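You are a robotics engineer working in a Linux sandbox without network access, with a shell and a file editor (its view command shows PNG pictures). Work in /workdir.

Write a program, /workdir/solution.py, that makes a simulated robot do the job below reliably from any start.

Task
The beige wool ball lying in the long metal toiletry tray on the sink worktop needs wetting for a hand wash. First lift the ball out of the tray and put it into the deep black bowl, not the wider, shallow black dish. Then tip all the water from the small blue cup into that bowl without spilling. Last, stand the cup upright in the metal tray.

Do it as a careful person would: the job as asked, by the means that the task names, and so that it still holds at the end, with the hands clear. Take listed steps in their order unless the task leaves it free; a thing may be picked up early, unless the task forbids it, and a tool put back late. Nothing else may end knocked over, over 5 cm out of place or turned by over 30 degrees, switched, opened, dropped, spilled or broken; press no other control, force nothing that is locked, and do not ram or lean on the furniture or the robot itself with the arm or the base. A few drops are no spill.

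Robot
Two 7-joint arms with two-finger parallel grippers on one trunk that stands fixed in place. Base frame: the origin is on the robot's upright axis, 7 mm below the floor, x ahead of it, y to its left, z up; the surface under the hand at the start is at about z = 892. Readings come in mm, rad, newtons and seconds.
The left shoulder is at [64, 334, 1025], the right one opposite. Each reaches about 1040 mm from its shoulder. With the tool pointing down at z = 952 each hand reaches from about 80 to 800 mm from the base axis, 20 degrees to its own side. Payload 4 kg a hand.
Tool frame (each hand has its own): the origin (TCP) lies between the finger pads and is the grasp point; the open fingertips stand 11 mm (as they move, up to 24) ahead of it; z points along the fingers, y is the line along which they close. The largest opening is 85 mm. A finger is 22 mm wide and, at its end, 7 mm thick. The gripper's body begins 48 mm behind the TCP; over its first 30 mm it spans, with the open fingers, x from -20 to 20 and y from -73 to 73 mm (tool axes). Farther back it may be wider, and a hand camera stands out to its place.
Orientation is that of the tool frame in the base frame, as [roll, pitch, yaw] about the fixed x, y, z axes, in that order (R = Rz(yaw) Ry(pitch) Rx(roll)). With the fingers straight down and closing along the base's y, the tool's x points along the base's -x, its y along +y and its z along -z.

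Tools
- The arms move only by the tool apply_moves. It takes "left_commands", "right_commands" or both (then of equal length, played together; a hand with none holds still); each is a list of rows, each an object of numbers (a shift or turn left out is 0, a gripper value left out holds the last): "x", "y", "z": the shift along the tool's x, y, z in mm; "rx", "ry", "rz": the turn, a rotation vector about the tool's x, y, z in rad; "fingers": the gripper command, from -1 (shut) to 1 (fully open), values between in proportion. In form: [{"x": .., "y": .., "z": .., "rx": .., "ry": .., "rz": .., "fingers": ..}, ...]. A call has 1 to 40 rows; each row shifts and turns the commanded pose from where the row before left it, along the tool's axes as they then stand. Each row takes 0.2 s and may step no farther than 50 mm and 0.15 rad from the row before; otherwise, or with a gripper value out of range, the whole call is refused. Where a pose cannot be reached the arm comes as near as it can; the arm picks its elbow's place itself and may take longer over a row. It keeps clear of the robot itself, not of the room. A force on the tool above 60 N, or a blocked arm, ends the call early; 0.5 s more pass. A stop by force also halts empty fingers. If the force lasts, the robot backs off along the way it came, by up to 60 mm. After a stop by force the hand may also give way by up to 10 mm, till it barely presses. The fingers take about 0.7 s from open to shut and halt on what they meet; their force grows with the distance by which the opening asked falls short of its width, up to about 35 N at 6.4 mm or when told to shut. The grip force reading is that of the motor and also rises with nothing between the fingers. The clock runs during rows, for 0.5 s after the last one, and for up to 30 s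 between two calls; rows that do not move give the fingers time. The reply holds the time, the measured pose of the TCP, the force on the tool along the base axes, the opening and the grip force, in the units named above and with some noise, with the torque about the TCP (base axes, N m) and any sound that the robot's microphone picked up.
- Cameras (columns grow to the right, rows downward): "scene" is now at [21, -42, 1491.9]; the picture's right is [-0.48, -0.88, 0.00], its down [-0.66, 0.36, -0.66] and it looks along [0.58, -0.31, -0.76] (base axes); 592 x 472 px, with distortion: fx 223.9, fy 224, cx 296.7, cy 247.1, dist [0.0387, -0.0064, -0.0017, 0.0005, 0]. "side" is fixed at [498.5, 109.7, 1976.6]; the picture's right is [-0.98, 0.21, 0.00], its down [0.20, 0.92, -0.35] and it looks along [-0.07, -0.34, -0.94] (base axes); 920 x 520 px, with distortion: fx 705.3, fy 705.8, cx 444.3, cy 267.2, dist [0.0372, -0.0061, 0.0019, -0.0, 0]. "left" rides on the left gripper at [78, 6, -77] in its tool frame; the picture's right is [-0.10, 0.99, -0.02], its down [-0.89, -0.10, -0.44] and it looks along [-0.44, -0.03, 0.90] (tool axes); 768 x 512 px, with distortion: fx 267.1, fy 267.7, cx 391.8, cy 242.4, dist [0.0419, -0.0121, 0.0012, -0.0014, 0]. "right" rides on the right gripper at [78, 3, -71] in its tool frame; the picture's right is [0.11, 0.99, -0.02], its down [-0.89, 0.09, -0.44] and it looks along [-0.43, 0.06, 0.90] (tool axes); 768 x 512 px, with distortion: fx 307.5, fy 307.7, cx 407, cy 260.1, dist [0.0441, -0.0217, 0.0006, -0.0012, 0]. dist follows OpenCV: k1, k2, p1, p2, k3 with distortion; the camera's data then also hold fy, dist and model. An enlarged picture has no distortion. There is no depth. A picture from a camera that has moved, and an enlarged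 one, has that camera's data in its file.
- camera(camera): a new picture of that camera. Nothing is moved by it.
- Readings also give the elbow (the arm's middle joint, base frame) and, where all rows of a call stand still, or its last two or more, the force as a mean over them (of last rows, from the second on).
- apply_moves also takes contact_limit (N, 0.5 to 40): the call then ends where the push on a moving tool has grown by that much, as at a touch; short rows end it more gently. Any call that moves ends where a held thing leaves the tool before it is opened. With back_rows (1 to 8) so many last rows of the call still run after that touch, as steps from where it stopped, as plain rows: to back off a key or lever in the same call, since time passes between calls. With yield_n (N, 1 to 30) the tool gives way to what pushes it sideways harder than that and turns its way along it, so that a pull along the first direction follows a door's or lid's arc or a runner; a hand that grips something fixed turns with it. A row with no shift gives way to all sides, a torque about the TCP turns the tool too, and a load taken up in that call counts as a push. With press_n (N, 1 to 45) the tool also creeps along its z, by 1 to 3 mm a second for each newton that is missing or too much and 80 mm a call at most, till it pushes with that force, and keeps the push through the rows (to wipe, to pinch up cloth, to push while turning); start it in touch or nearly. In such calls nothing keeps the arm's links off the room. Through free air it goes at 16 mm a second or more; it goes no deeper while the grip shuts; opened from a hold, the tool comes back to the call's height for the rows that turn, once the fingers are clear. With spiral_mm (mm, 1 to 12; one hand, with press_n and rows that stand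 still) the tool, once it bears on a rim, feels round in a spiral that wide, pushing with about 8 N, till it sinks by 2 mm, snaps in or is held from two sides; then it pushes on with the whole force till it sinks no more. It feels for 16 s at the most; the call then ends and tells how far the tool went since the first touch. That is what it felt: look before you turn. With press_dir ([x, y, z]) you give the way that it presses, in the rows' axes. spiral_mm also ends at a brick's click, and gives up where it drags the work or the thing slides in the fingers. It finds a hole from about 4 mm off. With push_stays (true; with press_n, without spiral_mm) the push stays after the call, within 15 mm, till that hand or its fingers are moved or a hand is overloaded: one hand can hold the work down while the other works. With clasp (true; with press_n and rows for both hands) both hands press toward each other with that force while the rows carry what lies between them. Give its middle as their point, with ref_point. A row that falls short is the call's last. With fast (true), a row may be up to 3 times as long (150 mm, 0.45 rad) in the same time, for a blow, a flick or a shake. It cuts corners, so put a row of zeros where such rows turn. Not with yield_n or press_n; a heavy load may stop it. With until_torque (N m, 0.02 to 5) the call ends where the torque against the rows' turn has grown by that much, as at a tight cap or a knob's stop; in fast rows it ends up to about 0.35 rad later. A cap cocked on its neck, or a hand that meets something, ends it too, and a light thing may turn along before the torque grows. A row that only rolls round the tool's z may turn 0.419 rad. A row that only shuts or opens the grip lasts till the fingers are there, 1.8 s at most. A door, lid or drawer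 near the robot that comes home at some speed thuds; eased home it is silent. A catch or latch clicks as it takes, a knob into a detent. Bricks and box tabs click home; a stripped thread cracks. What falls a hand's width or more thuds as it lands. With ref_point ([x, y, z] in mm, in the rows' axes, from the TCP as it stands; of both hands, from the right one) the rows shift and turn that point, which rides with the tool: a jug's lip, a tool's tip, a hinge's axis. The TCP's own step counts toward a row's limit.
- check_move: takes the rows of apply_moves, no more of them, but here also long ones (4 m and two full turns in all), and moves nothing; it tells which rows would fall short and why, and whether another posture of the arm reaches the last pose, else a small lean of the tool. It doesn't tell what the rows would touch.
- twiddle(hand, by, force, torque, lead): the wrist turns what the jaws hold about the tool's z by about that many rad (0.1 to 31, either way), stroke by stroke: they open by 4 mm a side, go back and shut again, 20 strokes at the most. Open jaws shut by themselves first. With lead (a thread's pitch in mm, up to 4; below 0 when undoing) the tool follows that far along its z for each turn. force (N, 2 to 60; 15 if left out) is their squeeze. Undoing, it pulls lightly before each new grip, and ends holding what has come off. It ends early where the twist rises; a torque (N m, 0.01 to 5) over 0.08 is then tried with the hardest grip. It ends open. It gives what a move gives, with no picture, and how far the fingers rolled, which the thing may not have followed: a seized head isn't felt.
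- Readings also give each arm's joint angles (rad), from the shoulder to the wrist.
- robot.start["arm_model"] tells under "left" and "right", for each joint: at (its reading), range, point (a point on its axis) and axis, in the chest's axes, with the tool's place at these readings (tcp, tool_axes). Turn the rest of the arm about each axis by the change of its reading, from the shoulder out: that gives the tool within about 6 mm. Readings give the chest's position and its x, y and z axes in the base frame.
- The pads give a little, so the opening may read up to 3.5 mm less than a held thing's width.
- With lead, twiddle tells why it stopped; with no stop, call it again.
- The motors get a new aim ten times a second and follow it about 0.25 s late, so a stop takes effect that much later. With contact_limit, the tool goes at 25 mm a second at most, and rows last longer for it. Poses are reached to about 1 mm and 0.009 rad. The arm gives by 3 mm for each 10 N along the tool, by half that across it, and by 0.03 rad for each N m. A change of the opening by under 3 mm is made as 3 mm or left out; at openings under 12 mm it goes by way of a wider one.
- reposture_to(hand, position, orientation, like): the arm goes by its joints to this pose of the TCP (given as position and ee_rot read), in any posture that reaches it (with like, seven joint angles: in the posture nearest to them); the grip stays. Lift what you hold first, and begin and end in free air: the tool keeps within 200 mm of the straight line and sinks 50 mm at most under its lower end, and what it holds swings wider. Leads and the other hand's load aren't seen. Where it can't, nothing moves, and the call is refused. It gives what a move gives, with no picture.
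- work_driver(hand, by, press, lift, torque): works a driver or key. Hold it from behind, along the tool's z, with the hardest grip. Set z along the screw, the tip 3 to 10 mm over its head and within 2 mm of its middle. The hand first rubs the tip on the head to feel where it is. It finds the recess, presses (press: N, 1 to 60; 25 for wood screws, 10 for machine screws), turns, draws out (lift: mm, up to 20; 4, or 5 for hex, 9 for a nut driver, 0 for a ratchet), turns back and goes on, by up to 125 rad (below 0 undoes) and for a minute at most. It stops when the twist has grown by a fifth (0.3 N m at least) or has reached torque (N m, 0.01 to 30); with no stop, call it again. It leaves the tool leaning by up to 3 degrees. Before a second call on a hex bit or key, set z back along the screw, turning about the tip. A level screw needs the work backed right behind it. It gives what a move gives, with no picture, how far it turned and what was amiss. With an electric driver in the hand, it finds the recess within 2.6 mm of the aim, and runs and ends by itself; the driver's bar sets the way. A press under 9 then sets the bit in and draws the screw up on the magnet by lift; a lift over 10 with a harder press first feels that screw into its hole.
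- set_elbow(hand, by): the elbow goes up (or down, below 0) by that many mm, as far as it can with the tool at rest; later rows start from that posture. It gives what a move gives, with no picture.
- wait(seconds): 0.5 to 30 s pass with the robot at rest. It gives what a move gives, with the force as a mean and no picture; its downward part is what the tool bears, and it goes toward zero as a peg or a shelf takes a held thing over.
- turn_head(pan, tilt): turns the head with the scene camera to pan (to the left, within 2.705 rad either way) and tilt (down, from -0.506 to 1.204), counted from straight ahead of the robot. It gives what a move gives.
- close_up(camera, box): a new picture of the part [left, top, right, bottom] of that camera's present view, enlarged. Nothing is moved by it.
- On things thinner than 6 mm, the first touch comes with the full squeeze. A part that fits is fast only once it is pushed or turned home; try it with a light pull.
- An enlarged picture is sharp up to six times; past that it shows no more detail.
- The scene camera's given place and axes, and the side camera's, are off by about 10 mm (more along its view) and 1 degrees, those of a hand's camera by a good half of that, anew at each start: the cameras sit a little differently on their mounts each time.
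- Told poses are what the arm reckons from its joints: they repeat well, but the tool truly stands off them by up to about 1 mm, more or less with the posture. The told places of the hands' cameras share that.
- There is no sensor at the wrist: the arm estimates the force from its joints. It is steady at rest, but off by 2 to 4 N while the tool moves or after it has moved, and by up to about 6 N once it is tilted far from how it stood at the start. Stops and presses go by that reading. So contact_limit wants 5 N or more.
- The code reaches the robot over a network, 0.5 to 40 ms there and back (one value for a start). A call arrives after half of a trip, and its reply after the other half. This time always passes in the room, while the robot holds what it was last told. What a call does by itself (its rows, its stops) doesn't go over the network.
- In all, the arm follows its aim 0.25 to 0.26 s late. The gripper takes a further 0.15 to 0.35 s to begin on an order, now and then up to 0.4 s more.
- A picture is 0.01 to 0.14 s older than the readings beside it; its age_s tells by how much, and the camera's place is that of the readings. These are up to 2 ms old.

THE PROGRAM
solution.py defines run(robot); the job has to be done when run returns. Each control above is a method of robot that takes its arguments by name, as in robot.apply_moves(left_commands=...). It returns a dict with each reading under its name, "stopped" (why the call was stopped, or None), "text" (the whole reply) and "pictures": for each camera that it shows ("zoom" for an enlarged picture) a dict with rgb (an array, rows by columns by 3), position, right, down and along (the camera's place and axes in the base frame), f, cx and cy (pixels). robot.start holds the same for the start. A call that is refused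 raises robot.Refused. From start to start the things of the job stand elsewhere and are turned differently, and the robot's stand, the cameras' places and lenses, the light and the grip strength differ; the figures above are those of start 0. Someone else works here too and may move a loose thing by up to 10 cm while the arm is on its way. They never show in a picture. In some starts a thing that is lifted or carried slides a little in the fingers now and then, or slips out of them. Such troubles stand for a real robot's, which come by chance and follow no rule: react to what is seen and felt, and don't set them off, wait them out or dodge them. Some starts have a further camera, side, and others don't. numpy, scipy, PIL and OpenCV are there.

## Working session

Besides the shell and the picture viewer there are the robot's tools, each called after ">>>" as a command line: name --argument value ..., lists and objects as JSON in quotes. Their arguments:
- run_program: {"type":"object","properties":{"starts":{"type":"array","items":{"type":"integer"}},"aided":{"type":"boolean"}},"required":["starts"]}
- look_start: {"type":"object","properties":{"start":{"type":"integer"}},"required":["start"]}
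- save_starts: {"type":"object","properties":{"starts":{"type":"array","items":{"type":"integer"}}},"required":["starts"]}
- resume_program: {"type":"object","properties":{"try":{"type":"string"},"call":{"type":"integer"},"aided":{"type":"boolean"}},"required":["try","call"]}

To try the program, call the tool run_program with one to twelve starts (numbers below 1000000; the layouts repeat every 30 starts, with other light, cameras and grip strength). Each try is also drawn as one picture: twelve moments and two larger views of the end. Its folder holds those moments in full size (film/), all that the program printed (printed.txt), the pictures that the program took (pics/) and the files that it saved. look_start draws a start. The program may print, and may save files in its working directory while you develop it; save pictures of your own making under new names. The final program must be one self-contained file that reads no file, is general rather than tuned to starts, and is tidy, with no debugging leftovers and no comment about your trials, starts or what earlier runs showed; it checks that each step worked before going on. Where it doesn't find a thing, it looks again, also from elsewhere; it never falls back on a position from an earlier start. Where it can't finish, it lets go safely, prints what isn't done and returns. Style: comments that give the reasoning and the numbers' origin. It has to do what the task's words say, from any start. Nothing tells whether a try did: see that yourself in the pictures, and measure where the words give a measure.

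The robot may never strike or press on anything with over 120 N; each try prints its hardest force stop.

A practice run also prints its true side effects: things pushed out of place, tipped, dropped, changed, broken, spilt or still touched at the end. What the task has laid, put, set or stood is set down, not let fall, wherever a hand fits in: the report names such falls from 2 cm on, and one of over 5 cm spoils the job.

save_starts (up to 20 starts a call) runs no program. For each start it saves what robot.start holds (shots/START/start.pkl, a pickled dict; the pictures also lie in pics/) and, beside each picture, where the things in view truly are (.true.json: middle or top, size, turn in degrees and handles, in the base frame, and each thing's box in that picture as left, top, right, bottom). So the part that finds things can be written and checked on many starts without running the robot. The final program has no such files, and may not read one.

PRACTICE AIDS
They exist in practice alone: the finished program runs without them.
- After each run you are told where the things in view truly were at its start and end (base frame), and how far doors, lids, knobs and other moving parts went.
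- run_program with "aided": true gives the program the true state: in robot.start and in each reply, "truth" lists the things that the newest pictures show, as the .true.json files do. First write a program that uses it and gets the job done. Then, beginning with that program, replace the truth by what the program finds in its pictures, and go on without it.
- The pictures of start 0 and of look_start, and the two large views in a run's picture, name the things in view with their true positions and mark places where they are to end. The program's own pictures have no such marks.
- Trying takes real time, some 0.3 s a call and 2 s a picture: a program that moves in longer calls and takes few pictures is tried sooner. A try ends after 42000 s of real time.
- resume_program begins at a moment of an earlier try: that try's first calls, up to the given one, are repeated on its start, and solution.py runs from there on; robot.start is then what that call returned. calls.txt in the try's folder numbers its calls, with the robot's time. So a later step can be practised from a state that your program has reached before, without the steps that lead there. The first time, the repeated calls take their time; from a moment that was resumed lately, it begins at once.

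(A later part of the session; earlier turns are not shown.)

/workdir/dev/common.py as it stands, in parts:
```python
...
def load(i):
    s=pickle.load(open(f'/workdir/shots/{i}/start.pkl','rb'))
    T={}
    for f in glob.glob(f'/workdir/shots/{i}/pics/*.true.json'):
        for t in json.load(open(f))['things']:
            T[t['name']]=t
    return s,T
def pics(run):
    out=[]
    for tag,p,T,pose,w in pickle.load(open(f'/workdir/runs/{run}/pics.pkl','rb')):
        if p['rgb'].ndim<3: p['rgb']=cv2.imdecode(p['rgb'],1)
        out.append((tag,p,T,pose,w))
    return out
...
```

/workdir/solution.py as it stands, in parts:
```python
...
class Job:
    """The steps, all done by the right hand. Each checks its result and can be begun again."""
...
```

```bash
cd /workdir/dev && head -c 29000 src/e_job.py
```

```text
# ---------------------------------------------------------------- the ways
# A way is a list of poses with a cost of its own. It begins at a stop from which the camera sees
# the thing that it leads to. Arm.choose takes the one that best keeps off the obstacles.

def head_distance(points):
    return norm(points - (0, -20, 1500)) - 70  # round the scene camera


def obstacles(scene, *things):
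    """What the arm must keep off, these small things included, and the room wanted round each."""
    tray = scene.tray

    def toiletries(points):
        """The tray's right half, and the hair dryer's stand up to 190 mm in front of it."""
        return norm(np.maximum(0, (points - tray.foot) @ tray.axes - (-10, 190)))

    def wall(points):
        return (points - tray.foot) @ tray.axes[:, 1] + tray.WIDTH * tray.size / 2 + 15

    def trunk(points):
        return off_segment(points, (-60, 0, 700), (-60, 0, 1450)) - 40

    def cord(points):
        """It may hang right over the bowl, but it gives: a brush costs much, yet isn't barred."""
        return off_segment(points, *scene.cord) + 40

    return ([(scene.bowl.distance, 9), (toiletries, 25), (wall, 15), (cord, 75), (trunk, 60),
             (head_distance, 40)]
            + [(lambda points, it=thing: norm(points - it.centre) - it.size, 25)
               for thing in things])


def route(start, stop):
    """To a stop: up first, then across on the side of the sink, where nothing stands."""
    middle, (_, y, z) = between(start, stop, 0.5), np.maximum(start.p, stop.p)
    return [Pose(at_height(start.p, z), start.R), Pose(np.array([middle.p[0], y, z]), middle.R)]


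def ways_to_ball(scene):
    """From the front, since the wall and the hair dryer leave no room straight above the tray."""
    for heading, tilt in itertools.product(range(-90, 21, 10), range(30, 66, 5)):
        grasp = Pose(scene.ball.centre + 2 * UP, aim(heading, tilt))
        yield ((tilt - 40) / 30) ** 2, [shifted(grasp, 70, 70), shifted(grasp, 50, 15), grasp]


def ways_into_bowl(scene):
    """Steeply, to fit in, and to the edge of the flat floor, which leaves room for the cup."""
    bowl, radius = scene.bowl, scene.ball.size
    sides = (0, 60, -60, 180)  # of the floor, seen along the hand
    for heading, tilt, side in itertools.product(range(-120, -14, 15), (15, 22, 30), sides):
        ahead, R = level(heading), aim(heading, tilt)
        # The squeezed ball is 3 mm taller, and its middle lies 5 mm ahead of the TCP.
        spot = bowl.foot + 0.33 * bowl.size * level(heading + side)
        down = Pose(spot + (FLOOR + radius + 2) * UP - 5 * R[:, 2], R)
        # The hand comes in flatter than it ends, so that its camera stays behind the cord.
        stop = Pose(bowl.mouth + (radius + 30) * UP - bowl.size * ahead, aim(heading, 35))
        entry = Pose(bowl.mouth + 20 * UP - 15 * ahead, aim(heading, 40))
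        way = [stop, entry, shifted(down, up=20), down]
        yield 0.5 * (side % 180 != 0), way  # the cup is tipped to the side


def ways_to_cup(scene):
    """Across the cup just under its rim, with the fingertips 9 mm above the worktop."""
    for heading in range(-110, 1, 10):
        grasp = Pose(scene.cup.foot + 24 * UP - 4 * level(heading), aim(heading, CUP_TILT))
        yield 0, [shifted(grasp, 40, 110), shifted(grasp, 25, 30), grasp]


def ways_to_pour(scene, hold):
    """Over the rim, down into the bowl and round; `hold` is the cup's foot in the tool frame."""
    bowl = scene.bowl
    for heading in range(-105, -14, 15):
        cost, poses = tipping(scene, hold, heading)
        (x, y, z), R = poses[0]
        # From 60 mm before the rim the camera sees the bowl past the cup.
        stop = Pose(bowl.mouth + 55 * UP - (bowl.size + 60) * level(heading), R)
        yield cost, [stop, Pose(np.array([x, y, max(stop.p[2], z + 5)]), R)] + poses


def tipping(scene, hold, heading):
    """Poses that tip the cup by 120 degrees in steps of 5, over the best spot, and their cost.

    The cup turns about its own middle, while the hand keeps its heading, so that the wrist does
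    most of the work by rolling. At each angle the cup is as low as bowl and ball allow, since
    water splashes the more the farther it falls.
    """
    cup, bowl, ball = scene.cup, scene.bowl, scene.ball
    upright, toward = aim(heading, CUP_TILT), level(heading + 25)
    turns = turn(np.cross(UP, toward) * np.radians(np.arange(0, 121, 5))[:, None]) @ upright
    turns = turn(UP * np.radians(heading - heading_of(turns[:, :, 2].T))[:, None]) @ turns
    # Hand and cup as spheres with 6 mm to spare, in tool axes from the cup's middle.
    middle = hold + cup.height / 2 * UP @ upright
    lip = (cup.size * toward + cup.height / 2 * UP) @ upright
    hand = hand_spheres(2 * cup.size)
    rings = [(cup.size - 1) * circle(18) + side * (cup.height / 2 - 2) * UP for side in (-1, 1)]
    body = np.vstack([hand[:, :3] - middle, np.vstack(rings) @ upright])
    radii = np.r_[hand[:, 3], [2] * 36] + 6

    spots = np.vstack([at_height(bowl.foot, 0) + share * bowl.size * circle(12)
                       for share in (0.1, 0.2, 0.3, 0.4)])
    spheres = spots[:, None, None] + body @ turns.swapaxes(1, 2)  # by spot, angle and sphere
    out = norm((spheres - bowl.foot)[..., :2])
    inside_and_out = bowl.size * np.vstack([bowl.PROFILE, (1.6, 0.1)]).T
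    ground = scene.top + np.interp(np.clip(bowl.size, out - radii, out + radii), *inside_and_out)
    overlap = (radii + ball.size) ** 2 - norm((spheres - ball.centre)[..., :2]) ** 2
    on_ball = np.where(overlap > 0, ball.centre[2] + np.sqrt(np.abs(overlap)), 0)
    heights = (np.maximum(ground + radii, on_ball) - spheres[..., 2]).max(-1)
    middles = spots[:, None] + heights[..., None] * UP

    # The water runs out between 15 and 60 degrees. It should leave the lip low down, well inside
    # the rim and beside the ball, from which it would bounce.
    lips = middles + turns @ lip
    drop = lips[:, 4:12, 2].mean(1) - bowl.mouth[2]
    inside = (bowl.size - norm((lips[:, 3:] - bowl.foot)[..., :2])).min(1)
    beside = (norm((lips[:, 3:13] - ball.centre)[..., :2]) - ball.size).min(1)
    costs = drop / 10 + (np.maximum(0, 35 - inside) ** 2 + np.maximum(0, 15 - beside) ** 2) / 100
    best = costs.argmin()
    INFO[heading] = np.round([drop[best], inside[best], beside[best]])  #DEV
    return costs[best], [Pose(p - R @ middle, R) for p, R in zip(middles[best], turns)]


def ways_into_tray(scene, hold):
    """To the middle of the free half, where the fingers fit between its end and the toiletries."""
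    tray = scene.tray
    spot = tray.foot + tray.size / 4 * tray.axes[:, 0] + FLOOR * UP
    for heading in range(-40, 21, 5):
        R = aim(heading, CUP_TILT)
        down = Pose(spot - R @ hold, R)
        # From 170 mm before the spot the camera sees the tray past the cup.
        stop = Pose(at_height(spot, scene.bowl.mouth[2] + 60) - 170 * level(heading), R)
        yield 0, [stop, shifted(down, 80, 70), shifted(down, up=35), down]


# ---------------------------------------------------------------- the job

# Places for the hand from which its camera overlooks the worktop, 200 mm or more above it and on
# the sink's side of the cord: x, y, z, heading and tilt.
LOOKOUTS = [Pose(np.array(place, float), aim(heading, tilt)) for *place, heading, tilt in (
    (330, -140, 1230, -30, 38), (420, -120, 1210, -65, 33),  # down at the worktop's front
    (440, -150, 1220, -50, 72), (570, -30, 1190, -54, 72),  # across at the cord
    (540, 20, 1190, -45, 47),  # with the bright sink behind both fingers
    (600, -80, 1200, -10, 48))]  # toward the wall


class Job:
    """The steps, all done by the right hand. Each checks its result and can be begun again."""

    def __init__(self, robot):
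        self.robot, self.arm, self.scene = robot, Arm(robot, "right", robot.start), Scene()
        self.troubles = Trouble, robot.Refused
        self.attempt = 0  # at the present step
        # The thing in the hand, the pose at which it was taken, and its foot in the tool frame.
        self.load = self.home = self.hold = None
        self.looks_of_cup = []  # its bareness at each look while it was held

    def insist(self, step):
        """Tries a step till it has worked, six times at most; tells whether it did."""
        for self.attempt in range(6):
            try:
                step()
                return True
            except self.troubles as trouble:
                print(f"Trouble: {trouble}")
                self.let_go()
        return False

    # ------------------------------------------------------------ the steps

    def get_ready(self):
        """The left hand makes room. The right one starts by the cord: it draws back, then aside."""
        def shift(arm, place, roll, pace):
            ways = [(abs(angle) / 2, [Pose(np.array(place, float), arm.pose.R @ turn(angle * UP))])
                    for angle in np.linspace(-roll, roll, 5)]  # rolls keep the wrist off its end
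            arm.follow(arm.choose(ways, [(head_distance, 40)]), pace)

        x, y, z = self.arm.pose.p
        shift(Arm(self.robot, "left", self.arm.reply), (330, 400, 1220), 1.2, 40)
        shift(self.arm, (min(x, 320), y, max(z, 1210)), 0.5, 20)
        shift(self.arm, (350, -130, 1220), 1.2, 40)
        self.arm.reposture(LOOKOUTS[0])

    def survey(self):
        self.scene.take_in(self.look_round())

    def move_ball(self):
        arm, scene, ball, bowl = self.arm, self.scene, self.scene.ball, self.scene.bowl
        self.find_again(ball, bowl)
        if bowl.holds(ball):
            return
        self.pick_up(ball, lambda: ways_to_ball(scene), squeeze=18)  # about 4 N on the soft wool
        arm.follow([shifted(self.home, 70, 70)], 25)
        stop, entry, above, down = self.approach(bowl, lambda: ways_into_bowl(scene))
        arm.follow([stop, entry, above], 20)
        arm.follow([down], 10, touch=7)
        if arm.pose.p[2] > down.p[2] + 15:
            raise Trouble("the ball didn't get down to the bowl's floor")
        self.release([above, entry, stop])
        view = self.look()
        scene.track(bowl, [view])
        scene.track(ball, [view])
        if not bowl.holds(ball):
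            raise Trouble("the ball isn't in the bowl")

    def pour(self):
        arm, scene, cup, bowl = self.arm, self.scene, self.scene.cup, self.scene.bowl
        self.find_again(cup, bowl)
        self.pick_up(cup, lambda: ways_to_cup(scene), CUP_SQUEEZE)
        self.need_firm_hold()
        stop, over, *poses = self.approach(bowl, lambda: ways_to_pour(scene, self.hold), GENTLE)
        self.need_firm_hold()
        arm.follow([stop, over, poses[0]], GENTLE)
        try:
            arm.follow(poses[1:], 45)  # in one brisk turn, so that nothing dribbles down the cup
            arm.rows([{}] * 3)  # for the last drops
        finally:  # the hand fits out of the bowl only the way it came, also after a stop
            reached = np.argmin([span(arm.pose, pose) for pose in poses])
            arm.follow([shifted(pose, up=15) for pose in poses[reached::-1]] + [over, stop], 48)
        self.check_hold()
        if self.looks_of_cup[-1] < min(self.looks_of_cup) + 0.35:
            raise Trouble("there is still water in the cup")

    def stand_cup(self):
        arm, scene, cup, tray = self.arm, self.scene, self.scene.cup, self.scene.tray
        if not self.load:
            self.find_again(cup, tray)
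            if tray.holds(cup):
                return
            self.pick_up(cup, lambda: ways_to_cup(scene), CUP_SQUEEZE)
        arm.raise_elbow()
        _, near, above, down = self.approach(tray, lambda: ways_into_tray(scene, self.hold))
        arm.follow([near, above], 30)
        if not arm.follow([shifted(down, up=-15)], 5, touch=6):
            raise Trouble("the cup didn't meet the tray's floor")
        self.check_hold()
        if cup.foot[2] > scene.top + tray.height - 4:
            raise Trouble("the cup stopped above the tray's floor")
        self.release([shifted(arm.pose, 25, 30), near])
        scene.track(cup, [self.look()])  # its outline fits only if it stands upright
        if not tray.holds(cup):
            raise Trouble("the cup doesn't stand inside the tray")

    def step_back(self):
        self.arm.follow(route(self.arm.pose, LOOKOUTS[-1]) + LOOKOUTS[-1:])

    # ------------------------------------------------------------ looking

    def look(self, past_hand=True):
        picture = self.robot.camera(camera="right")["pictures"]["right"]
        blind = []
        if past_hand:
            blind = [sphere + (0, 0, 0, 5) for sphere in hand_spheres(self.arm.reading("width"))
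                     if sphere[2] > -90]  # the rest is behind the camera
            blind += [(0, 0, 3, self.load.size + 8)] if self.load else []
        return View(picture, self.arm.pose, self.scene.mount, blind)

    def look_round(self):
        """Views from all lookouts; the next attempts take them from a little elsewhere."""
        views, change = [], self.attempt % 3
        self.arm.raise_elbow()
        for place, R in LOOKOUTS:
            self.arm.follow([Pose(place + (20 * change, 0, 0), turn(0.15 * change * UP) @ R)])
            views.append(self.look())
        return views

    def find_again(self, thing, goal):
        """After a trouble: looks for the thing from here, or next for both from the lookouts."""
        if self.attempt == 1:
            self.scene.track(thing, [self.look()])
        elif self.attempt > 1:
            views = self.look_round()
            self.scene.track(goal, views)
            self.scene.track(thing, views, reach=500)

    def approach(self, thing, ways, pace=40):
        """Goes to the best way's stop and looks for the thing, anew if it has been moved.

        Gives the way on from there, fitted to what it saw.
        """
        arm, scene = self.arm, self.scene
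        opening = 2 * self.load.size + LOOSE if self.load else OPEN
        shunned = obstacles(scene, *([scene.cup] if thing is scene.ball else []))
        for _ in range(3):
            paths = [(cost, route(arm.pose, way[0]) + way) for cost, way in ways()]
            arm.follow(arm.choose(paths, shunned, opening)[:3], pace)
            if self.load:
                self.check_hold()
            scene.track(thing, [self.look()])
            onward = [(cost, way) for cost, way in ways() if span(arm.pose, way[0]) < 20]
            if onward:
                return arm.choose(onward, shunned, opening)
        raise Trouble(f"the {thing.NAME} doesn't stay in its place")

    # ------------------------------------------------------------ holding

    def pick_up(self, thing, ways, squeeze):
        """Grips the thing `squeeze` mm narrower than it is, and lifts it off its ground."""
        arm, scene = self.arm, self.scene
        arm.raise_elbow()
        _, near, grasp = self.approach(thing, ways)
        arm.follow([near])
        before = thing.foot
        scene.track(thing, [self.look()])
        scene.adjust()
        shift = thing.foot - before
        if norm(shift) > 15:
            raise Trouble(f"the {thing.NAME} has moved")
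        if arm.follow([Pose(pose.p + shift, pose.R) for pose in (near, grasp)], 10, touch=10):
            raise Trouble(f"the hand touched something on its way to the {thing.NAME}")
        arm.fingers(2 * thing.size - squeeze)
        scene.displace(thing, thing.foot)
        if thing is scene.cup:  # how large it looks while it still stands is the gauge for a slide
            thing.numbers = Cup.fitted([self.look(past_hand=False)], thing.numbers, (5, 5, 0, 2),
                                       reaches=NEAR_REACHES).checked().numbers
        self.load, self.home = thing, arm.pose
        self.hold = (thing.foot - self.home.p) @ self.home.R
        arm.follow([shifted(self.home, up=25)], 10)
        self.check_hold()

    def check_hold(self):
        """Feels that the load is there, and sees how the cup sits and what is in it."""
        pose, cup = self.arm.pose, self.scene.cup
        if not self.arm.grips:
            raise Trouble(f"the {self.load.NAME} isn't in the hand")
        if self.load is cup:
            view, expected = self.look(past_hand=False), pose.p + pose.R @ self.hold
            cup.numbers = Cup.fitted([view], np.r_[expected, cup.size], (5, 5, 10, 0),
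                                     reaches=NEAR_REACHES).checked(0.15).numbers
            dev("  in hand", (cup.foot - expected).round(1), "bare %.2f" % cup.bareness(view))  #DEV
            if cup.foot[2] < expected[2] - 3:  # it slides downward only; less is within the error
                self.hold = (cup.foot - pose.p) @ pose.R
            self.looks_of_cup.append(cup.bareness(view))
            cup.numbers[:3] = pose.p + pose.R @ self.hold

    def need_firm_hold(self):
        """The pads overlap the cup's wall by 19 mm; a full cup wants more than half of that."""
        if (self.home.p + self.home.R @ self.hold)[2] < self.scene.top - 8:
            raise Trouble("the cup has slid down in the fingers")

    def release(self, way_out):
        """Opens fully only outside, so that the fingers touch nothing beside the load."""
        if self.load:
            self.scene.displace(self.load, self.arm.pose.p + self.arm.pose.R @ self.hold)
            self.arm.fingers(2 * self.load.size + LOOSE)
            self.load = None
        self.arm.follow(way_out, 20)
        self.arm.fingers(OPEN)

    def let_go(self):
        """After a trouble: sets what is still held down where it was taken, and backs off."""
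        arm = self.arm
        if self.scene.cord is None:  # the hand has not come down yet
            return
        clear = self.scene.bowl.mouth[2] + 65  # at this height a load passes over the bowl
        if self.load and arm.grips:
            with suppress(*self.troubles):
                if norm((arm.pose.p - self.home.p)[:2]) > 10:
                    over = Pose(at_height(self.home.p, clear), self.home.R)
                    arm.follow(route(arm.pose, over) + [over, shifted(self.home, up=30)], GENTLE)
            with suppress(*self.troubles):
                arm.follow([Pose(at_height(arm.pose.p, self.home.p[2] - 2), arm.pose.R)], 4, 6)
        with suppress(*self.troubles):
            self.release([shifted(arm.pose, 25, 30),
                          shifted(arm.pose, 40, max(30, clear - 20 - arm.pose.p[2]))])


def run(robot):
    job = Job(robot)
    steps = [(job.get_ready, "bring the hand over the worktop"),
             (job.survey, "find the things"),
             (job.move_ball, "put the ball into the bowl"),
             (job.pour, "tip the water into the bowl"),
             (job.stand_cup, "stand the cup in the tray"),
             (job.step_back, "take the hand away")]
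    while steps and job.insist(steps[0][0]):
        steps.pop(0)
    print("Not done: " + ", ".join(name for _, name in steps) if steps else "The job is done.")
```

```bash
cd /workdir/dev && cat build.sh src/z_dev.py fake2.py common2.py cordlog.py; ls; ls ../runs | tail -30
```

```text
cd /workdir/dev/src
if [ "$1" = final ]; then cat a_motion.py b_sight.py c_things.py d_scene.py e_job.py | grep -v '#DEV' > /workdir/solution.py
else cat a_motion.py b_sight.py c_things.py d_scene.py e_job.py z_dev.py $@ > /workdir/solution.py; fi
python3 -m py_compile /workdir/solution.py; rm -rf /workdir/__pycache__


import pickle, sys, time, traceback
np.set_printoptions(precision=2,suppress=True,linewidth=200)
LOG=[];INFO={};PICS=[];TRUTH={}
NAMES=dict(ball='wool dryer ball',bowl='black bowl',cup='detergent cup',tray='silver tray')
def dev(*a): LOG.append(' '.join(map(str,a)))
_look,_run,_insist,_track,_letgo=Job.look,run,Job.insist,Scene.track,Job.let_go
class Spy:
    def __init__(s,r): s.r=r
    def __getattr__(s,n): return getattr(s.r,n)
    def camera(s,**k):
        s.last=s.r.camera(**k);TRUTH.update({t['name']:t for t in s.last.get('truth',[])});return s.last
def look(self,past_hand=True):
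    v=_look(self,past_hand);arm=self.arm;p=dict(self.robot.last['pictures']['right']);p['rgb']=cv2.imencode('.png',p['rgb'])[1]
    names=[f.name for f in traceback.extract_stack()];tag='.'.join(names[len(names)-names[::-1].index('insist'):-1])
    PICS.append((tag,p,dict(TRUTH),tuple(arm.pose),float(arm.reading('width')),v.mount.copy(),self.load and self.load.size,{n:getattr(self.scene,n) and getattr(self.scene,n).numbers.copy() for n in NAMES}))
    dev(len(PICS)-1,tag,arm.reply['time'],'w',arm.reading('width'),arm.reading('finger_force'),'F',arm.reading('contact_force'),'p',arm.pose.p.round())
    return v
def err(t):
    T=TRUTH.get(NAMES[t.NAME])
    return T and (t.centre-T['centre']).round(1)
def track(self,thing,*a,**k):
    _track(self,thing,*a,**k);LOG[-1]+=f' err {err(thing)}'
def insist(self,step):
    t=time.process_time();ok=_insist(self,step);S=self.scene
    dev('==',step.__name__,ok,'t',self.arm.reply['time'],'cpu %.1f'%(time.process_time()-t),'top',S.top)
    if step.__name__=="survey" and ok and PICS: dev('  ',*[f'{n} {t.numbers.round(1)} {t.score:.2f} {err(t)}' for n in NAMES for t in [getattr(S,n)]])
    if step.__name__=='pour' and ok: dev('   drop inside beside',INFO.get(round(heading_of(self.arm.pose.R[:,2])/15)*15))
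    return ok
def let_go(self): dev('TROUBLE',sys.exc_info()[1]);_letgo(self)
Job.look,Job.insist,Scene.track,Job.let_go=look,insist,track,let_go
def run(robot):
    try: _run(Spy(robot))
    finally:
        if PICS: pickle.dump(PICS,open('pics.pkl','wb'));open('log.txt','w').write('\n'.join(LOG)+'\n')
from fake import *
src=''.join(open(f'src/{n}.py').read() for n in ('a_motion','b_sight','c_things','d_scene','e_job','z_dev'))
g=make(src);globals().update({k:v for k,v in g.items() if k not in('load','__name__')})
A=g['Arm']
class Arm2(A):
    def __init__(s,r,h,reply=None): A.__init__(s,r,h,reply or r.start)
    grips=property(lambda s:bool(s.robot.held))
g['Arm']=Arm2
def true(T,n):
    t=T[n];c=t['centre'];s=t['size'];z=t['foot_top_z'][0]
    if n==BALL: return np.array([c[0],c[1],T[BOWL]['foot_top_z'][0]+3.5,s[0]/2])
    if n==TRAY: return np.array([c[0],c[1],z,s[1],(t['yaw']+90)%180])
    return np.array([c[0],c[1],z,np.mean(s[:2])/2])
def take_in(s,v):
    for c in (Cup,Bowl,Ball,Tray): setattr(s,c.NAME,c(true(R.T,NAMES[c.NAME]),[]))
    s.top=s.bowl.foot[2];a,b=cordline(R.T);d=(b-a)/(b-a)[2];a=a+d*(s.top-a[2]);s.cord=a+(0,CE*.4,0),a+500*d+(0,CE*1.4,0)
def track(s,t,v,reach=0): t.numbers=true(R.T,NAMES[t.NAME])
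def check_hold(s):
    if s.load is s.scene.cup: s.looks_of_cup.append(len(s.looks_of_cup));s.load.numbers[:3]=0
Scene.take_in=take_in;Scene.track=track;Scene.adjust=lambda s:0;Job.look=lambda *a,**k:None;Job.check_hold=check_hold
Thing.fitted=classmethod(lambda c,v,n,*a,**k:c(n,[]));Thing.checked=lambda s,b=0:s
_f=A.follow
def follow(s,path,pace=40,touch=None):
    if touch==6: _f(s,[shifted(path[0],up=15)],pace);return True
    return _f(s,path,pace,touch)
A.follow=follow

_c=A.choose
def choose(s,options,obs,opening=85):
    p=_c(s,options,obs,opening)
    if len(obs)>1 and len(options) not in (1,12) or len(p)==5 and len(obs)>1:
        a,b=cordline(R.T);s.rate([p],obs+[(lambda q:off_segment(q,a,b),1),(lambda q:np.where((np.arange(q.shape[1])>20)&(q[...,0]>150),q[...,2]-R.T[BOWL]['foot_top_z'][0],1e3),1)],opening);r=s.debug[0][:,0]
        OUT.append(f"h{heading_of(p[2].R[:,2]):4.0f} n{LOG[-1].split()[3]:>6} b{r[0]:3.0f} t{r[1]:3.0f} c{r[-2]:3.0f} z{r[-1]:3.0f} p{s.debug[1][0]:.2f}")
    return p
A.choose=choose
CE=float(os.environ.get('CE',40))
if __name__=='__main__':
    for i in map(int,sys.argv[1:]):
        R=Fake(g,i);LOG.clear();OUT=[];g['print']=lambda *a:a[0].startswith('The job') or OUT.append(a[0]);run(R);print('%3d'%i,' | '.join(OUT))
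from t import *
def dev(*a): pass
def shots(run):
    out=[]
    for d in pickle.load(open(f'/workdir/runs/{run}/pics.pkl','rb')):
        d[1]['rgb']=cv2.imdecode(d[1]['rgb'],1);out.append(d)
    return out
def view(d,mount=None,mask=True):
    return View(d[1],Pose(*d[3]),d[5].copy() if mount is None else mount,blind(d[4],(0,0,3,d[6]+8) if d[6] else None) if mask else ())
def runs(*pre): return sorted((d for d in os.listdir('/workdir/runs') if d[:3] in pre and os.path.exists(f'/workdir/runs/{d}/pics.pkl')),key=lambda d:(d[:3],int(d[9:])))
from common import *
import sys
for run in sys.argv[1:]:
    last=None
    for k,d in enumerate(pickle.load(open(f'/workdir/runs/{run}/pics.pkl','rb'))):
        c=d[2].get('hair dryer cord')
        if c and c!=last: print(run,k,d[0],c['centre'],c['corners'][1:])
        last=c
adj_test.py
ball_test.py
bias_test.py
bowl_test.py
build.sh
calib_test.py
common.py
common2.py
cord_test.py
cordlog.py
drops.py
fake.py
fake2.py
find_test.py
finger_test.py
hand_test.py
kin.py
m_right0.png
m_right1.png
m_scene0.png
m_scene1.png
m_side0.png
m_side1.png
mont.py
old
pt.sh
ref.pkl
ref2.pkl
ref3.pkl
ref_test.py
scene_test.py
src
surv.pkl
t.py
track_test.py
tray_test.py
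var.py
w.py
z.png
z1.png
015_start8
016_start8
017_start8
018_start8
020_start126
020_start128
020_start156
020_start158
020_start36
020_start38
020_start6
020_start66
020_start68
020_start8
020_start96
020_start98
022_start158
022_start30
022_start31
022_start32
022_start34
022_start35
022_start36
022_start37
022_start39
022_start40
022_start41
022_start63
023_start0
023_start6
```

```bash
cd /workdir/dev && cat t.py common.py fake.py mont.py cord_test.py; ls ../runs/023_start6 ../runs/023_start6/pics | head -40; python3 - <<'E'
import pickle
d=pickle.load(open('/workdir/runs/023_start6/pics.pkl','rb'))
for k in ('hair dryer cord',):
    print(d[3][2].get(k))
print([ (n) for n in d[3][2]])
for n in d[3][2]:
    if 'dryer' in n: print(d[3][2][n])
E
```

```text
from common import *
from mont import mont
import time,sys
def dev(*a): pass
exec(''.join(open(f'/workdir/dev/src/{n}.py').read() for n in ('a_motion','b_sight','c_things','d_scene')))
np.set_printoptions(precision=2,suppress=True,linewidth=220)
def true(T,n):
    t=T[n];c=t['centre'];s=t['size'];z=t['foot_top_z'][0]
    if n==BALL: return np.array([c[0],c[1],c[2]-s[0]/2,s[0]/2])
    if n==TRAY: return np.array([c[0],c[1],z,s[1],(t['yaw']+90)%180])
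    r=np.mean(s[:2])/2
    return np.array([c[0],c[1],c[2]-s[2]/2,r])
def blind(w,held=None):
    h=hand_spheres(w);h=h[(h[:,2]>-90)]+[0,0,0,5]
    return list(h)+([held] if held is not None else [])
def draw(p,pxs,w=None,k=2):
    o=cv2.resize(show(p['rgb']),None,fx=k,fy=k,interpolation=cv2.INTER_CUBIC)
    for px,col in zip(pxs,[(0,0,255),(0,255,0),(255,255,0),(255,0,255),(0,255,255),(255,0,0)]*3):
        for q in px.reshape(-1,2):
            if np.isfinite(q).all(): cv2.circle(o,tuple(np.int32(q*k+k/2).tolist()),1 if w else 2,col,-1)
    return crop(o,np.nanmean(pxs[0].reshape(-1,2),0)*k,w*k) if w else o

SURV=sorted((d for d in os.listdir('/workdir/runs') if d.startswith('022')),key=lambda d:int(d[9:]))
def rep(c,o,t):
    s,f=c.last;far=norm(f[:,:2]-t[:2])>25
    return f"{c.__name__} {(o.numbers-t).round(1) if o else None} {max(list(s[~far])+[0]):.2f}/{max(list(s[far])+[0]):.2f}"
import pickle, json, glob, os, numpy as np, cv2
def load(i):
    s=pickle.load(open(f'/workdir/shots/{i}/start.pkl','rb'))
    T={}
    for f in glob.glob(f'/workdir/shots/{i}/pics/*.true.json'):
        for t in json.load(open(f))['things']:
            T[t['name']]=t
    return s,T
def pics(run):
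    out=[]
    for tag,p,T,pose,w in pickle.load(open(f'/workdir/runs/{run}/pics.pkl','rb')):
        if p['rgb'].ndim<3: p['rgb']=cv2.imdecode(p['rgb'],1)
        out.append((tag,p,T,pose,w))
    return out
RUNS=[f'014_start{i}' for i in (5,6,8,9,10,11,12,13,15,16,18,19)]
def proj(p,P):
    R=np.array([p['right'],p['down'],p['along']]);K=np.array([[p['f'],0,p['cx']],[0,p.get('fy',p['f']),p['cy']],[0,0,1]])
    return cv2.projectPoints((np.reshape(P,(-1,3))-p['position'])@R.T,np.zeros(3),np.zeros(3),K,np.array(p.get('dist',[0]*5),float))[0][:,0]
def show(rgb,g=0.7): return np.ascontiguousarray(((rgb[...,::-1]/255.)**g*255).astype(np.uint8))
def crop(im,c,w): return cv2.getRectSubPix(im,(int(w),int(w*2/3)),tuple(map(float,c)))
BALL,BOWL,CUP,TRAY='wool dryer ball','black bowl','detergent cup','silver tray'
SHOTS=sorted(int(d) for d in os.listdir('/workdir/shots'))
def cordline(T):
    c=np.array(T['hair dryer cord']['corners']);top=T[BOWL]['foot_top_z'][0]
    return c[np.argmin(np.abs(c[:,2]-top+45))],c[np.argmax(c[:,2])]
RUNS+=[f'020_start{i}' for i in (38,68,98,128,36,66,96,126,156)]
import sys,copy,time
from common import *
def make(src):
    g={};exec(compile(src,'sol','exec'),g);return g
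class Fake:
    fake=True
    class Refused(Exception):pass
    def __init__(s,g,i,shift=None):
        s.g=g;st,s.T=load(i);s.start=st;st['truth']=copy.deepcopy(list(s.T.values()));st['pictures']={c:None for c in ('right','left','scene','side')}
        for n,d in (shift or {}).items(): s.T[n]['centre']=list(np.add(s.T[n]['centre'],d))
        s.A={h:g['Arm'](s,h) for h in ('left','right')};s.q={h:np.array([st[h+'_joint angles']]) for h in s.A};s.P={h:s.A[h].pose for h in s.A};s.w=85.;s.t=0;s.held=None
    def reply(s):
        r={'stopped':None,'time':round(s.t,1),'text':''}
        for h,a in s.A.items():
            t=a.forward(s.q[h])[0];r[h+'_position']=t.p[0];r[h+'_ee_rot']=s.g['Rotation'].from_matrix(t.R[0]).as_euler('xyz');r[h+'_joint angles']=s.q[h][0];r[h+'_width']=s.w;r[h+'_finger_force']=0;r[h+'_contact_force']=[0,0,0]
            s.P[h]=s.g['Pose'](t.p[0],t.R[0])
        if s.held: s.T[s.held[0]]['centre']=list(s.P['right'].p+s.P['right'].R@s.held[1])
        return r
    def apply_moves(s,left_commands=None,right_commands=None,**k):
        h,rows=('left',left_commands) if left_commands else ('right',right_commands)
        P=s.P[h]
        for r in rows:
            P=s.g['Pose'](P.p+P.R@[r.get(a,0) for a in 'xyz'],P.R@s.g['turn']([r.get('r'+a,0) for a in 'xyz']))
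            s.q[h]=s.A[h].inverse(s.q[h],P,3);s.t+=.2
            if 'fingers' in r:
                s.w=(r['fingers']+1)*42.5;s.held=None
                for n in ('wool dryer ball','detergent cup'):
                    rel=P.R.T@(s.T[n]['centre']-P.p)
                    if np.linalg.norm(rel)<20 and s.w<s.T[n]['size'][1]:
                        s.held=(n,rel)
                        if 'cup' in n:s.w=s.T[n]['size'][1]
        s.t+=.5
        return s.reply()
    def reposture_to(s,hand,position,orientation,like): s.q[hand]=np.array([like]);return s.reply()
    def set_elbow(s,hand,by):
        a=s.A[hand];q=s.q[hand]
        for k in range(8):
            c=a.inverse(q+np.array([[0,0,d,0,0,0,0] for d in (0,-.15,.15)]),s.P[hand],5);i=a.forward(c)[1][:,3,2].argmax();q=c[[i]]
            if i==0:break
        s.q[hand]=q;return s.reply()
    def camera(s,camera): return {'truth':copy.deepcopy(list(s.T.values())),'pictures':{camera:None}}
if __name__=='__main__':
    g=make(open('src/a_motion.py').read()+open('src/aided2.py').read())
    for i in map(int,sys.argv[1:]):
        print('== start',i);t=time.time();g['run'](Fake(g,i));print('cpu %.1f'%(time.time()-t))
import sys,cv2,glob,numpy as np,os
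def mont(ims,cols=3,w=600,out='/workdir/dev/z.png',names=None):
    h=int(w*2/3);o=[]
    for k,im in enumerate(ims):
        f=min(w/im.shape[1],h/im.shape[0]);r=cv2.resize(im,None,fx=f,fy=f,interpolation=cv2.INTER_AREA if f<1 else cv2.INTER_CUBIC)[:h,:w]
        if r.ndim==2: r=np.dstack([r]*3)
        c=np.zeros((h,w,3),np.uint8);c[:r.shape[0],:r.shape[1]]=r
        if names: cv2.putText(c,str(names[k]),(5,18),0,0.55,(0,255,255),1)
        o.append(c)
    while len(o)%cols:o.append(np.zeros_like(o[0]))
    cv2.imwrite(out,np.vstack([np.hstack(o[k:k+cols]) for k in range(0,len(o),cols)]))
if __name__=='__main__':
    fs=sys.argv[3:]
    mont([cv2.imread(f) for f in fs],int(sys.argv[1]),int(sys.argv[2]),names=[f.split('/')[-3][4:]+' '+os.path.basename(f)[:-4] for f in fs])
from t import *
REF=pickle.load(open('ref3.pkl','rb'))
def find_cord(views,top):
    hs=np.linspace(20,440,22)[:,None]
    thin=[np.clip(cv2.morphologyEx(v.whole,cv2.MORPH_BLACKHAT,np.ones((15,15)))/0.5,0,1)+0*v.maps['light'] for v in views]
    lines=grid(np.arange(150,450,12),np.arange(-480,-180,12),np.arange(0.5,1,.05),np.arange(-.45,.05,.05))
    for step in (12,4):
        P=np.c_[lines[:,:2],[top]*len(lines)][:,None]+hs*np.c_[lines[:,2:],[1]*len(lines)][:,None]
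        s=np.hstack([read(maximum_filter(np.nan_to_num(m),int(step*.6)+1),v.project(P)) for m,v in zip(thin,views)])
        s=np.nansum(s,1)/s.shape[1]
        o=np.argsort(-s)[:300];best=P[o[0]],s[o[0]]
        lines=(lines[o][:,None]+grid(*[(-1,0,1)]*4)*step/3*(1,1,.004,.004)).reshape(-1,4)
    return best
ims=[]
for run in RUNS:
    mount=REF[run].copy()
    D={d[0]:d for d in pics(run)}
    V={t:View(D[t][1],Pose(*D[t][3]),blind(85),mount) for t in ('s1','s2')};V['start_scene']=View(D['start_scene'][1],None,[],np.zeros(6));t0=time.time()
    T=D['s3'][2];top=T[BOWL]['foot_top_z'][0]
    P,s=find_cord(list(V.values()),top)
    print(run[9:],round(s,2),off_segment(P[[0,6,13,21]],*cordline(T)).round(),P[0].round(),((P[-1]-P[0])/420).round(2),'%.1fs'%(time.time()-t0))
    for t in V: ims.append(draw(D[t][1],[V[t].project(P),V[t].project(np.linspace(*cordline(T),30))]))
mont(ims[:12],3,640)
../runs/023_start6:
calls.txt
film
film.png
log.txt
pics
pics.pkl
printed.txt
solution.py

../runs/023_start6/pics:
000_left.json
000_left.png
000_right.json
000_right.png
000_scene.json
000_scene.png
000_side.json
000_side.png
009_right.json
009_right.png
011_right.json
011_right.png
014_right.json
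014_right.png
016_right.json
016_right.png
018_right.json
018_right.png
021_right.json
021_right.png
025_right.json
025_right.png
027_right.json
027_right.png
035_right.json
035_right.png
043_right.json
043_right.png
046_right.json
{'name': 'hair dryer cord', 'centre': [452.0, -302.0, 1000.0], 'corners': [[761.0, -348.0, 1509.0], [761.0, -348.0, 1509.0], [314.0, -281.0, 924.0], [316.0, -292.0, 432.0]], 'top_z': 1509.0}
['wool dryer ball', 'black bowl', 'detergent cup', 'silver tray', 'hair dryer cord', 'hair drawer', 'hair dryer stand', 'hair oil bottle']
{'name': 'wool dryer ball', 'centre': [937.0, -70.0, 1014.0], 'size': [73.0, 73.0, 72.0], 'yaw': 0.0, 'tilt': 0, 'foot_top_z': [978.0, 1050.0]}
{'name': 'hair dryer cord', 'centre': [452.0, -302.0, 1000.0], 'corners': [[761.0, -348.0, 1509.0], [761.0, -348.0, 1509.0], [314.0, -281.0, 924.0], [316.0, -292.0, 432.0]], 'top_z': 1509.0}
{'name': 'hair dryer stand', 'centre': [804.0, -262.0, 1274.0], 'size': [176.0, 235.0, 600.0], 'yaw': -174.0, 'tilt': 0, 'foot_top_z': [974.0, 1574.0]}
```

```bash
cd /workdir/dev && cat > src/survey_only.py <<'E'


Job.move_ball=Job.pour=Job.stand_cup=Job.step_back=lambda s:None
E
bash build.sh survey_only.py && tail -3 ../solution.py
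```

```text
Job.move_ball=Job.pour=Job.stand_cup=Job.step_back=lambda s:None
```

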